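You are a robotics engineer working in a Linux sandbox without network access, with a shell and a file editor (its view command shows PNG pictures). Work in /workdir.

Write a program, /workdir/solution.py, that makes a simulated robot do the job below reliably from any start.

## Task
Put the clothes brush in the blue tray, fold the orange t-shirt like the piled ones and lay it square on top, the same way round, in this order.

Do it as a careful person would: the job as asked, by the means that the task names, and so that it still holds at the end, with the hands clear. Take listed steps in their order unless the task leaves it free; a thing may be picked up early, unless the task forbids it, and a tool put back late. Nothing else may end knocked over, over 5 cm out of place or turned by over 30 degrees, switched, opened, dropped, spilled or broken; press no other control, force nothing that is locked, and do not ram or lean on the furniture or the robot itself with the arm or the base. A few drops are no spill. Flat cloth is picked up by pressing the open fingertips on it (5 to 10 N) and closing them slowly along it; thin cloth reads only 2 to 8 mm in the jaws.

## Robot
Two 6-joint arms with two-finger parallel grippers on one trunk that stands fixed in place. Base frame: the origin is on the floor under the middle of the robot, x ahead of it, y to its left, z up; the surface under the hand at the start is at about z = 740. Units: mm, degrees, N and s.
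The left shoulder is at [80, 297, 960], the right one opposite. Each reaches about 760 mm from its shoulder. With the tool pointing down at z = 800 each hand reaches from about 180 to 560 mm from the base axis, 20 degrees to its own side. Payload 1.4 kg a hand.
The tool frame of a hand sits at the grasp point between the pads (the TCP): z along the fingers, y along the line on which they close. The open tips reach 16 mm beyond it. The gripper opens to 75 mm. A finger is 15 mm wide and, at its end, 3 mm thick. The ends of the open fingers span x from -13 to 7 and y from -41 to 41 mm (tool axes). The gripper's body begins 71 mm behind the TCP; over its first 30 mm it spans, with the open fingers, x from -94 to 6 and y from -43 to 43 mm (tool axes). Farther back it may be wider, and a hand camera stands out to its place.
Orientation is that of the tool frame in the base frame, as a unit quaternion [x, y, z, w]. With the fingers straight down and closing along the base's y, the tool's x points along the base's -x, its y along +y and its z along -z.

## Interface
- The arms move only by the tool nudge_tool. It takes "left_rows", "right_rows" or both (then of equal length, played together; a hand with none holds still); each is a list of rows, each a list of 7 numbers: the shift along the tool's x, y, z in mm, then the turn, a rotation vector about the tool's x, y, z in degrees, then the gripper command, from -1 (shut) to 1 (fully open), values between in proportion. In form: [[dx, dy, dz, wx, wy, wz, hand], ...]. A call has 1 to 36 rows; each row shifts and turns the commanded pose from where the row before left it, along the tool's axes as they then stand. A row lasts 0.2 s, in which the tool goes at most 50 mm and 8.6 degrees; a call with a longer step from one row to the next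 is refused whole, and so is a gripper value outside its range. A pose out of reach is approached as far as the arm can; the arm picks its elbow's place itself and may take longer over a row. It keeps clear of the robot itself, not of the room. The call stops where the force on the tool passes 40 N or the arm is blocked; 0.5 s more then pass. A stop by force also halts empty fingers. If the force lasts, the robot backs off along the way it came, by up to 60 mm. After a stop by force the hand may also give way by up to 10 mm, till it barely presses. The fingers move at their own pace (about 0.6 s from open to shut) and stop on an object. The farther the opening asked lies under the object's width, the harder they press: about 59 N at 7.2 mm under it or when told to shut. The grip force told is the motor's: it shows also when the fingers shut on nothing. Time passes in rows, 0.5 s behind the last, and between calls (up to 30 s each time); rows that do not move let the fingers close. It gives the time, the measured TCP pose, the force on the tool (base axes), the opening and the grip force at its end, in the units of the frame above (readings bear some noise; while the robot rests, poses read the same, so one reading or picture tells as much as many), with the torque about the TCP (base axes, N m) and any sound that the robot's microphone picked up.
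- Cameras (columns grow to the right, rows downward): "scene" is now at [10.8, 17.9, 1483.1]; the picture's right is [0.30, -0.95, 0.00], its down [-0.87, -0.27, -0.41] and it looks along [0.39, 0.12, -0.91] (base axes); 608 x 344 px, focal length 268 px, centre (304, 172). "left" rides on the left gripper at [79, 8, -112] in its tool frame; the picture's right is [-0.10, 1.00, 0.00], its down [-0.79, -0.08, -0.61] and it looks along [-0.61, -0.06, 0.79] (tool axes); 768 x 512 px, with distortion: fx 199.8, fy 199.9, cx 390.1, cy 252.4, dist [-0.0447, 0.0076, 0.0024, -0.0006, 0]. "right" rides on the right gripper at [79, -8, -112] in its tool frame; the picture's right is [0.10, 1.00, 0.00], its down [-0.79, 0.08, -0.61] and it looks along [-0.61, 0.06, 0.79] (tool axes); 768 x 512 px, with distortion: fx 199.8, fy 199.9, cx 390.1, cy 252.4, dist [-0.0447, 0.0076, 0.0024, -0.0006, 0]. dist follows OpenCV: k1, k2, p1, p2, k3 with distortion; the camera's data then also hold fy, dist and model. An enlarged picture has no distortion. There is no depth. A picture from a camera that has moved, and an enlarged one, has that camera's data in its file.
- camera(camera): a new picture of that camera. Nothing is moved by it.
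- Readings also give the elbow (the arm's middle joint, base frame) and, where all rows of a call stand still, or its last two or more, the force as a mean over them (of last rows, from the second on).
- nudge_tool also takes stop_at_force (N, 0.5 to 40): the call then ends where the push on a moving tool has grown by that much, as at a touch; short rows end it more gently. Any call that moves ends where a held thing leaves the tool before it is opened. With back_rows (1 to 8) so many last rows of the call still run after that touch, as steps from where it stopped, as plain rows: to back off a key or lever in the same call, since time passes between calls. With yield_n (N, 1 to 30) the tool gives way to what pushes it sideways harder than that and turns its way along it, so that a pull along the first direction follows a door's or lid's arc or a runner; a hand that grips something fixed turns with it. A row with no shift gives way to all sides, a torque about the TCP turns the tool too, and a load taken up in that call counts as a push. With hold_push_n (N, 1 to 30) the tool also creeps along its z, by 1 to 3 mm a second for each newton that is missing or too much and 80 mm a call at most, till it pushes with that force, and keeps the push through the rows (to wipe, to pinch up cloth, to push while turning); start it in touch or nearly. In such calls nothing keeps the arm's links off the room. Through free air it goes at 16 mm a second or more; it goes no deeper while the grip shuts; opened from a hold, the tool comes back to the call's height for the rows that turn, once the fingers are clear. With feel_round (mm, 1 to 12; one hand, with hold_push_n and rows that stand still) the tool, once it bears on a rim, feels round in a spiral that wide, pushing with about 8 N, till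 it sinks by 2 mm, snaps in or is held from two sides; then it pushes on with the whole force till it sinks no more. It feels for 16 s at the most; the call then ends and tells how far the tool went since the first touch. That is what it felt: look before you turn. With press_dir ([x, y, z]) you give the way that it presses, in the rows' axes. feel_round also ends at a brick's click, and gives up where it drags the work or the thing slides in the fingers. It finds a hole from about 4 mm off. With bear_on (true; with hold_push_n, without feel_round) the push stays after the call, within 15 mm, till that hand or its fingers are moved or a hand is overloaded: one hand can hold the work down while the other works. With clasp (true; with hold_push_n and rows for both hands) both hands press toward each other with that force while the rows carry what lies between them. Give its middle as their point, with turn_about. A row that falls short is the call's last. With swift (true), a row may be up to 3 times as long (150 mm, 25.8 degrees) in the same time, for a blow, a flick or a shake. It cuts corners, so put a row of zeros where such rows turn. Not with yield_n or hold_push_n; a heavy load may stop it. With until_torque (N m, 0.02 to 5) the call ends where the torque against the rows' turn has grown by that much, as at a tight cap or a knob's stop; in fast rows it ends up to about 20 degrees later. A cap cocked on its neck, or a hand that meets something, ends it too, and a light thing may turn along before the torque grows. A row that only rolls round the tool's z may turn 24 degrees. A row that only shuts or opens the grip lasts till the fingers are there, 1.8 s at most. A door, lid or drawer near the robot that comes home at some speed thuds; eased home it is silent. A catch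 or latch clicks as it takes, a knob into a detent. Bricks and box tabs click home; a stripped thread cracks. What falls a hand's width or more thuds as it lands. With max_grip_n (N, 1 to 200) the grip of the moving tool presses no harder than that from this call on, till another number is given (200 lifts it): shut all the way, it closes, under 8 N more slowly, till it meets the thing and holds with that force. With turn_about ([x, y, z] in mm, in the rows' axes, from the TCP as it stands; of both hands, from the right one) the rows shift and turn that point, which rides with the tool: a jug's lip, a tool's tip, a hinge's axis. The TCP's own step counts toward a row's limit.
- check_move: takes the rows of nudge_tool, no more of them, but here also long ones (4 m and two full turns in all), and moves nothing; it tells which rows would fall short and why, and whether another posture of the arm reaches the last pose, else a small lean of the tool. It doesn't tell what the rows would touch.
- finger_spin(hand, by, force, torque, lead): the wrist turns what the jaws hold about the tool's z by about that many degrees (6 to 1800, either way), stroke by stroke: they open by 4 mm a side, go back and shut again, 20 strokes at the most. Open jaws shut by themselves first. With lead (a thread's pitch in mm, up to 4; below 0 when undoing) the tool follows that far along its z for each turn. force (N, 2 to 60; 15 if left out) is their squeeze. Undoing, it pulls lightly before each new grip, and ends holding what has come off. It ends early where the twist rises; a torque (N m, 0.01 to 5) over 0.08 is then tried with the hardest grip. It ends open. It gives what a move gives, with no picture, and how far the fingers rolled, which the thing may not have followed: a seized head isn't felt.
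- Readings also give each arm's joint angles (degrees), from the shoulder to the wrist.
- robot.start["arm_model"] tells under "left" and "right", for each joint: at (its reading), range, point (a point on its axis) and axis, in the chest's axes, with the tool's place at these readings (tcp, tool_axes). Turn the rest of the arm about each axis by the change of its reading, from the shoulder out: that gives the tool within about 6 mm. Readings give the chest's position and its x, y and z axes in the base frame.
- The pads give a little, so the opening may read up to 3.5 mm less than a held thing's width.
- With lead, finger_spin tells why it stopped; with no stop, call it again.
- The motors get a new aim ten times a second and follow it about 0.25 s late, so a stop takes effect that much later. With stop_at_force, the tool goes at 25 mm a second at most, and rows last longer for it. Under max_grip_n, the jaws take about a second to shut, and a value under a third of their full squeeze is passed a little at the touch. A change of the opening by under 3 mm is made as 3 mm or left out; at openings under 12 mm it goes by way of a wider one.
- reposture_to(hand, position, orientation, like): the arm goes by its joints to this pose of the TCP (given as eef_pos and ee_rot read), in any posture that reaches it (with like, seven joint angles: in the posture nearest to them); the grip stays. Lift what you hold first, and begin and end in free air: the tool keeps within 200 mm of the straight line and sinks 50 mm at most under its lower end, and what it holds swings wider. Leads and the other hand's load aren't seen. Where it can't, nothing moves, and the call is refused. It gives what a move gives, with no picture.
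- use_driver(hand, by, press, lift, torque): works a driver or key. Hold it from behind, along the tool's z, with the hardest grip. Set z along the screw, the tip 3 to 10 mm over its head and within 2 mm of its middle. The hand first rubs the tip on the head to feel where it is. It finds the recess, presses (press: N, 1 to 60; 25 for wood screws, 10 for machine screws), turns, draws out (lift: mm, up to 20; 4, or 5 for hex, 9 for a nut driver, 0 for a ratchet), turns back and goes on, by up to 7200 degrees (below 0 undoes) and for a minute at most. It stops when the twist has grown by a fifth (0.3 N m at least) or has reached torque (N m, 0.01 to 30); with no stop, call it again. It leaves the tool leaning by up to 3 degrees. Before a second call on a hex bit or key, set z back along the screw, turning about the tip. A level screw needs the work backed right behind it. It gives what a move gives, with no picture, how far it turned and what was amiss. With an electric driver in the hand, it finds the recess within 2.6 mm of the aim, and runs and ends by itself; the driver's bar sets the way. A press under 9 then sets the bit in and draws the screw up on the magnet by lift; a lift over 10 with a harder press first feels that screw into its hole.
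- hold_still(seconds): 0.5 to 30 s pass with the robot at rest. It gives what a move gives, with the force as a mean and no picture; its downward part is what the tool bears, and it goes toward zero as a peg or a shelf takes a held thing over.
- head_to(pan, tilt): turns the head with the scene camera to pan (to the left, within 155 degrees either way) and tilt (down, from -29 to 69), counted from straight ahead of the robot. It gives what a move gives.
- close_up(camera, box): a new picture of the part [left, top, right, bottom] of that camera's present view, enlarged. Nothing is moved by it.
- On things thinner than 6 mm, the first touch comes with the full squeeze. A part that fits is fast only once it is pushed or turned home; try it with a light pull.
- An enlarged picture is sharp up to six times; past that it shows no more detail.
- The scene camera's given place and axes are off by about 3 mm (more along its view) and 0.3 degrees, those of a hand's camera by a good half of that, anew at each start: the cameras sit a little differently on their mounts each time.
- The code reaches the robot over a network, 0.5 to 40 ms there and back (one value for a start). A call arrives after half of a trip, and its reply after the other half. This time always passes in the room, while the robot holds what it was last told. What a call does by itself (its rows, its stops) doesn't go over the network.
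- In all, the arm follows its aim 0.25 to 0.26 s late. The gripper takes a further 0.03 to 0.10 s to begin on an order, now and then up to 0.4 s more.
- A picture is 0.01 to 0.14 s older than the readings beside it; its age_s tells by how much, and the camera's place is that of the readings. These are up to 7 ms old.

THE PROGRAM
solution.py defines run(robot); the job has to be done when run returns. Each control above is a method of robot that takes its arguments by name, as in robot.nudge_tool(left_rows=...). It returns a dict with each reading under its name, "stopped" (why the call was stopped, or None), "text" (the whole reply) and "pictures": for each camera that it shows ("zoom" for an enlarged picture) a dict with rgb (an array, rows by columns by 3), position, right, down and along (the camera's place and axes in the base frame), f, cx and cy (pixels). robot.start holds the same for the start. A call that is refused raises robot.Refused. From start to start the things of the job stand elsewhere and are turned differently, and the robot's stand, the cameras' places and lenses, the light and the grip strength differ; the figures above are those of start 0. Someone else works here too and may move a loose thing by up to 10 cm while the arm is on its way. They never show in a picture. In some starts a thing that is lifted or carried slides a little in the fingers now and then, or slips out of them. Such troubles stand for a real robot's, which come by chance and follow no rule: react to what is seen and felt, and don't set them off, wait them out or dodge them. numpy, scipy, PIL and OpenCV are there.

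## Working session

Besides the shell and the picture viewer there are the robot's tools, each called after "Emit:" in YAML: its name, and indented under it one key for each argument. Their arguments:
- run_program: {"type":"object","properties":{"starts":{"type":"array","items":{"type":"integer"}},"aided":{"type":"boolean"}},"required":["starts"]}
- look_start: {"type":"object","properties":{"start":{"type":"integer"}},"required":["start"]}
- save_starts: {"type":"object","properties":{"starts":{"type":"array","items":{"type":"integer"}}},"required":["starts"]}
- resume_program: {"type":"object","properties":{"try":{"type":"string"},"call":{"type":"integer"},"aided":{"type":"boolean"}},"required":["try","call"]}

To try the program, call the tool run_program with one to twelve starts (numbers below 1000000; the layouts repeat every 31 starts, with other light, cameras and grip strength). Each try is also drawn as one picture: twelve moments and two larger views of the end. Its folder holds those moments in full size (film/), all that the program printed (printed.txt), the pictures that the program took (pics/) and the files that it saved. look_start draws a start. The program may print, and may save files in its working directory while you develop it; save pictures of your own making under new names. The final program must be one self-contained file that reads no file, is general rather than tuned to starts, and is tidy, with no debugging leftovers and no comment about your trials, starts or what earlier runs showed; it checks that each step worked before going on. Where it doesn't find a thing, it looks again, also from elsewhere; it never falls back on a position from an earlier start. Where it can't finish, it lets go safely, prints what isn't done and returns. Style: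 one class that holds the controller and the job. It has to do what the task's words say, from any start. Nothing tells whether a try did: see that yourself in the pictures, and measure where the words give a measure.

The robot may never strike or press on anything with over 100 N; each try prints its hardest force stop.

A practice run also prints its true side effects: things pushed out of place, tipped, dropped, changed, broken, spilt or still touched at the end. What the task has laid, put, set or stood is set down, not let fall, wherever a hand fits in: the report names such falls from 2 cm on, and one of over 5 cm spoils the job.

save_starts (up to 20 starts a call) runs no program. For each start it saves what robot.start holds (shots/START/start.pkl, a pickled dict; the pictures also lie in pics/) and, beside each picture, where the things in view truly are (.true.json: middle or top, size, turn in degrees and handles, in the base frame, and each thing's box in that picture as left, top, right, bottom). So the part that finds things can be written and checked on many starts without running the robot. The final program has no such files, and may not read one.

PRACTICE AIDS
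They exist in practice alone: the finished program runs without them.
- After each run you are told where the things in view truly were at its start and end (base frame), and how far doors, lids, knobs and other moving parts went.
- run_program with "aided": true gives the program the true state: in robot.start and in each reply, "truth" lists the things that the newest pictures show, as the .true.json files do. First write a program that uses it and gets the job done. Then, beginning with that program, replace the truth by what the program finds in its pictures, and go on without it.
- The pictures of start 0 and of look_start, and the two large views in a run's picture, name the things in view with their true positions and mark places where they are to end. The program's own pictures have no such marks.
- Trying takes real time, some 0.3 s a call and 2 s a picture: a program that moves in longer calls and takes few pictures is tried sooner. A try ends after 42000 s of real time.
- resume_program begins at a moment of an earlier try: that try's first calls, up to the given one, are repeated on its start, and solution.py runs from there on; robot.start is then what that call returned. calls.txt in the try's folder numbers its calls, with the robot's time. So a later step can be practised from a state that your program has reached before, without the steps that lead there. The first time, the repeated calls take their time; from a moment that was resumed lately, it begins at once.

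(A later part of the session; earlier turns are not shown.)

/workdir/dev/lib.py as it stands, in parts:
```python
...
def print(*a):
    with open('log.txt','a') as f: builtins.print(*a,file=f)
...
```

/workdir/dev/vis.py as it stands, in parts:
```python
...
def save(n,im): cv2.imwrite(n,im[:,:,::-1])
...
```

View /workdir/dev/t.png

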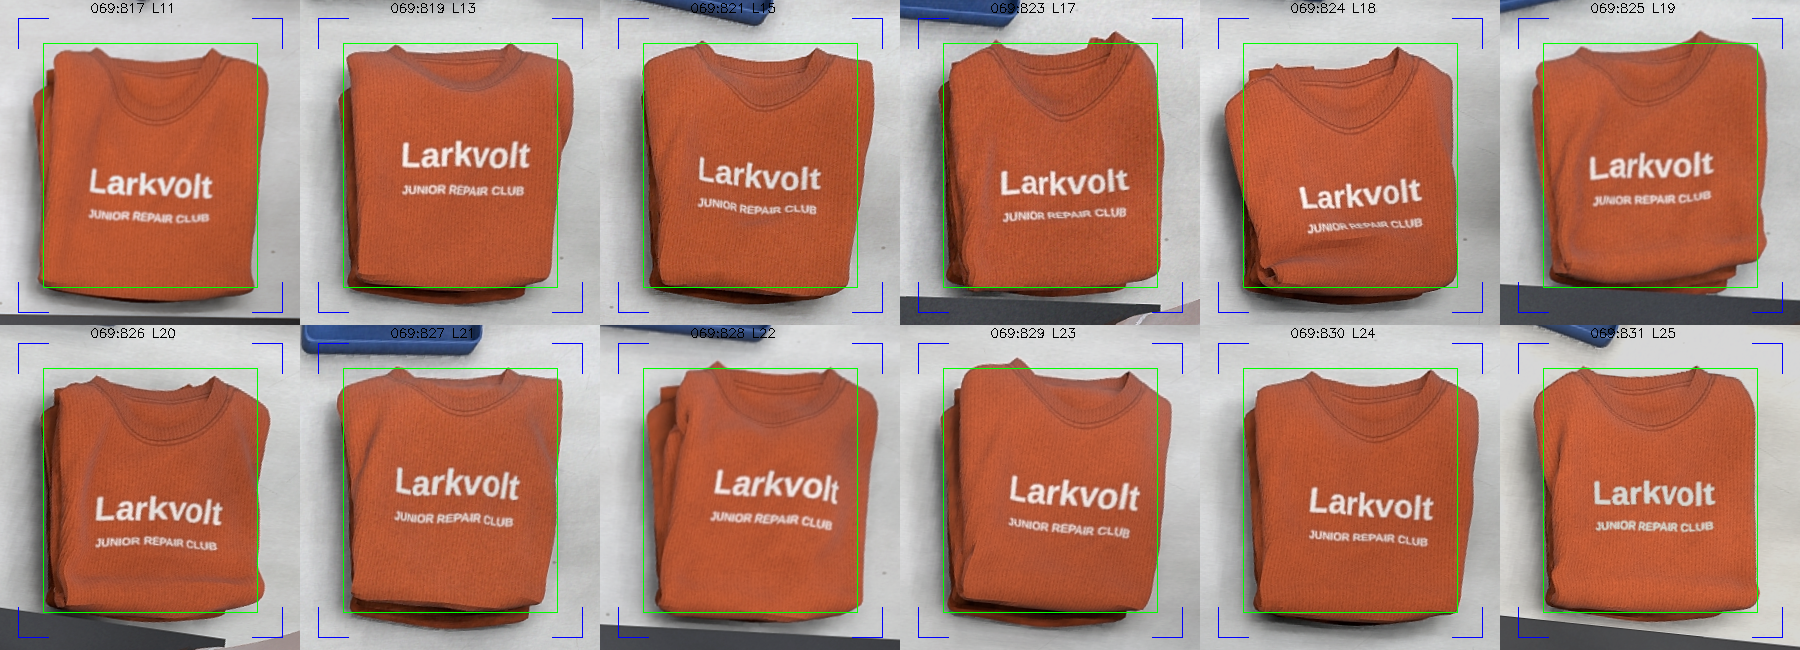

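```bash
cd /workdir/dev; cat steps.py | head -30; for n in 817 819 821 823 824 825 826 827 828 829 830 831; do echo -n "$n: "; awk '{printf "%s", substr($4,1,2)=="nu"?"n":substr($4,1,2)=="ca"?"c":substr($4,1,2)=="cl"?"Z":substr($4,1,2)=="re"?"R":"H"}' ../runs/069_start$n/calls.txt | cut -c28-; echo; done | grep -v '^$'; ls ../runs/069_start824 ../runs/069_start824/film
python - <<'EOF'
from PIL import Image
import glob
ims=[]
for n in (824,828):
    im=Image.open(sorted(glob.glob(f'/workdir/runs/069_start{n}/pics/*zoom.png'))[-1]).convert('RGB'); print(im.size); ims.append(im.resize((int(im.width*640/im.height),640)))
o=Image.new('RGB',(sum(i.width for i in ims),640)); x=0
for i in ims: o.paste(i,(x,0)); x+=i.width
o.save('/workdir/dev/u.png')
EOF
```

```text
# steps.py DIR... : the shirt after each step (pictures with the hands parked), centred on it
from dry import *
import vis,glob,sys,re,os
rows=[]
for name in sys.argv[1:]:
    d='/workdir/runs/'+name; n=int(re.search(r'start(\d+)',d)[1]); c=D(); c.things,F=layout(n)
    fs=sorted(glob.glob(d+'/pics/*.png')); ims=[]; began=False
    first=[i for i,f in enumerate(fs) if f.endswith('left.png')][6]
    for i,f in enumerate(fs):
        if i<first or 'zoom' not in f or (i+1<len(fs) and 'zoom' not in fs[i+1]): continue
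        p=vis.loadpic(f); o=c.find_shirt(p)
        if o is None or i>=len(fs)-1: continue
        m=(o.min(0)+o.max(0))/2
        im=vis.topdown(p,int(m[0])-270,int(m[0])+270,int(m[1])-(210 if np.ptp(o[:,1])>300 else 160),int(m[1])+(210 if np.ptp(o[:,1])>300 else 160),z=745,s=.55,grid=False)
        im=np.clip(im*(225/np.percentile(im,92)),0,255).astype(np.uint8)
        cv2.putText(im,f'{n}:{f[-12:-9]}',(3,12),0,.42,(0,0,255),1); ims.append(im)
    rows.append(np.hstack(ims))
W=max(r.shape[1] for r in rows); vis.save('t.png',np.vstack([np.pad(r,((0,0),(0,W-r.shape[1]),(0,0))) for r in rows]))
817: nZnZnnnnZnnnZZnZcnnnnnZnZcnnnnnZnZcnnnnnZnZcnnnnnZnnnZnZccnnnnnnnZnnnnZZnZccnnnnnnnnRRZZ
819: nZnZnnnnZnnnZZnZcnnnnnZnZcnnnnnZnZcnnnnnZnZcnnnnnRZnZcnnnnnZnnnZnZccnnnnnnnZnnnnZZnZccnnnnnnnZZ
821: nZnZnnnnZnnnZZnZcnnnnnZnZcnnnnnZnZcnnnnnZnZcnnnnnZnnnZnZccnnnnnnnZnnnnZZnZccnnnnnnnnRRZZ
823: nZnZnnnnZnnnZZnZcnnnnnZnZcnnnnnZnZcnnnnnZnZcnnnnnZnnnZnZccnnnnnnnZnnnnnZZnZccnnnnnnnZZ
824: nZnZnnnnZnnnZZnZcnnnnnZnZcnnnnnZnnnZnZcnnnnnZnZcnnnnnZnnnZnZccnnnnnnnZnnnnZZnZccnnnnnnnZZ
825: nZnZnnnnZnnnZZnZcnnncnnnnnZnZcnnnnnZnZcnnnnnZnZcnnnnnZnnnZnZccnnnnnnnZnnnnnZZnZccnnnnnnnZZ
826: nZnZnnnnZnnnZZnZcnnnnnZnZcnnnnnZnZcnnnnnZnZcnnnnnZnnnZnZccnnnnnnnZnnnnZnnnZZnZccnnnnnnnZZ
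827: nZnZnnnnZnnnZZnZcnnnnnZnZcnnnnnZnZcnnnnnZnZcnnnnnZnnnZnZccnnnnnnnZnnnnZZnZccnnnnnnnnRRZZ
828: nZnZnnnnZnnnZZnZcnnnnnZnZcnnnnnZnZcnnnnnZnZcnnnnnZnnnZnZccnnnnnnnZnnnnZZnZccnnnnnnnZZ
829: nZnZnnnnZnnnZZnZcnnnnnZnZcnnnnnZnZcnnnnnZnZcnnnnnZnnnZnZccnnnnnnnZnnnnZnnnZZnZccnnnnnnnZZ
830: nZnZnnnnZnnnZZnZcnnnnnZnZcnnnnnZnZcnnnnnZnZcnnnnnZnnnZnZccnnnnnnnZnnnnZZnZccnnnnnnnZZ
831: nZnZnnnnnRZnZnnnnZnnnZZnZcnnnnnZnZcnnnnnZnZcnnnnnZnZcnnnnnZnnnZnZccnnnnnnnZnnnnZZnZccnnnnnnnZZ
../runs/069_start824:
calls.txt
film
film.png
pics
printed.txt
solution.py

../runs/069_start824/film:
00_0s.png
01_19s.png
02_40s.png
03_53s.png
04_74s.png
05_97s.png
06_123s.png
07_146s.png
08_176s.png
09_205s.png
10_245s.png
11_283s.png
(608, 344)
(608, 344)
```

View /workdir/dev/u.png

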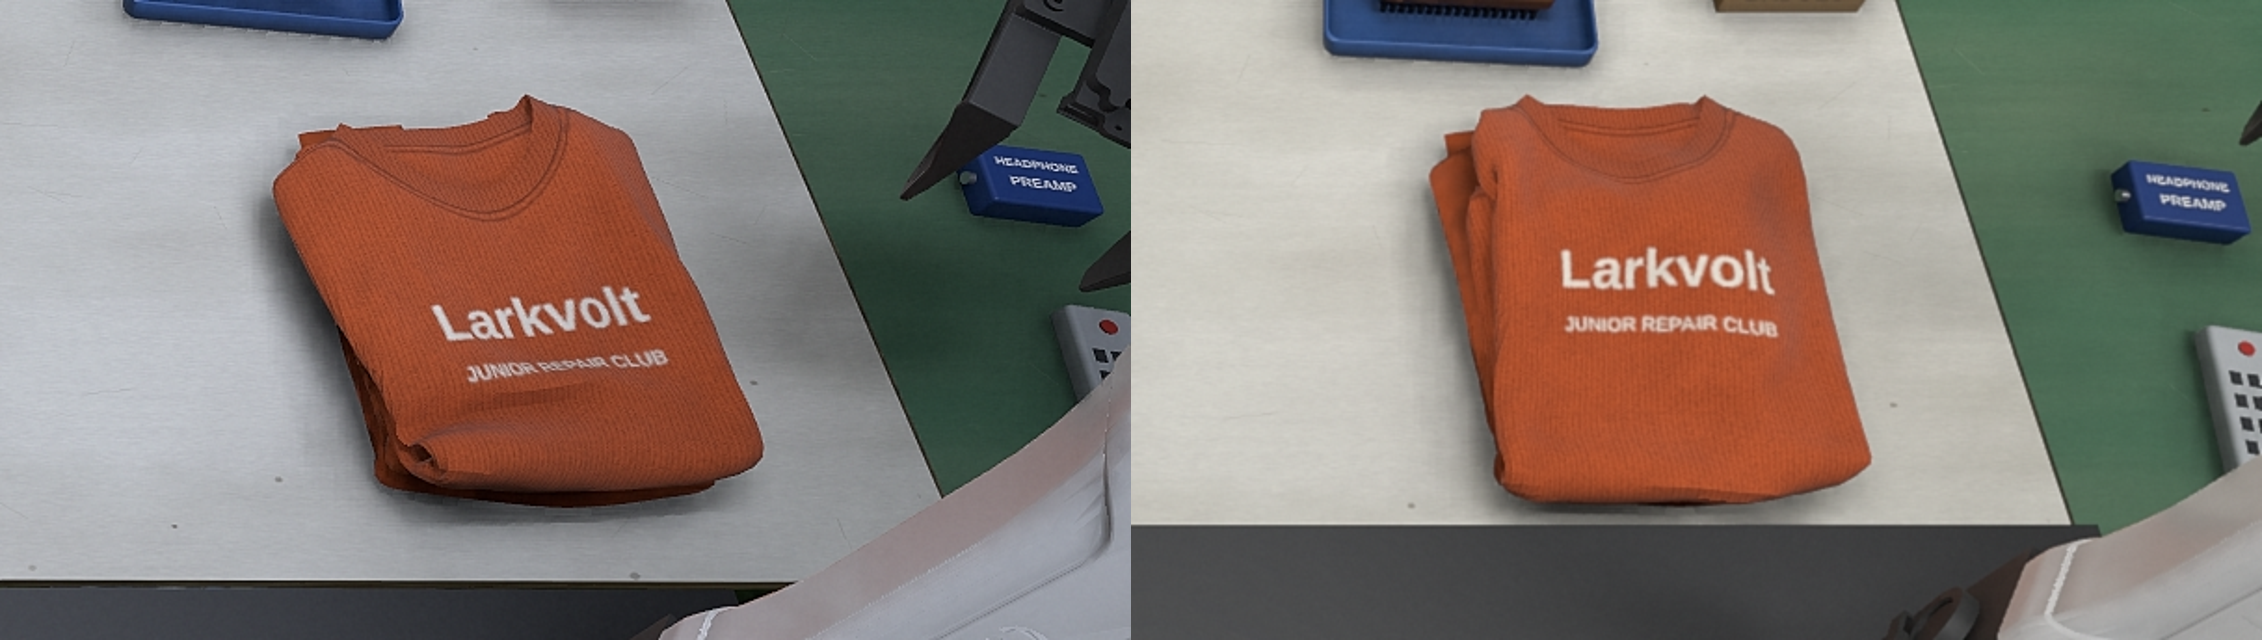

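```bash
cd /workdir/dev; python steps.py 069_start819 069_start824 069_start828 069_start829; sed -n 28,50p ../runs/069_start831/calls.txt; python - <<'EOF'
from PIL import Image, ImageDraw
import glob
pics=sorted(glob.glob('/workdir/runs/069_start831/pics/*.png'))
r=[i for i,p in enumerate(pics) if p.endswith('_right.png')]
z=[p for p in pics[r[5]:] if p.endswith('zoom.png')][:6]
o=Image.new('RGB',(608*3,344*2))
for k,p in enumerate(z):
    im=Image.open(p).convert('RGB'); ImageDraw.Draw(im).text((5,5),p[-12:],fill=(255,255,0)); o.paste(im,(608*(k%3),344*(k//3)))
o.save('/workdir/dev/u.png')
EOF
```

```text
28 44.0 s nudge_tool
29 44.1 s close_up
30 48.1 s nudge_tool
31 48.2 s close_up
32 50.2 s nudge_tool
33 51.8 s nudge_tool
34 53.6 s nudge_tool
35 55.7 s nudge_tool
36 59.3 s nudge_tool
37 60.1 s reposture_to
38 60.1 s close_up
39 64.3 s nudge_tool
40 64.4 s close_up
41 66.4 s nudge_tool
42 68.1 s nudge_tool
43 69.9 s nudge_tool
44 73.7 s nudge_tool
45 73.8 s close_up
46 75.8 s nudge_tool
47 78.3 s nudge_tool
48 83.7 s nudge_tool
49 83.7 s close_up
50 83.9 s close_up
```

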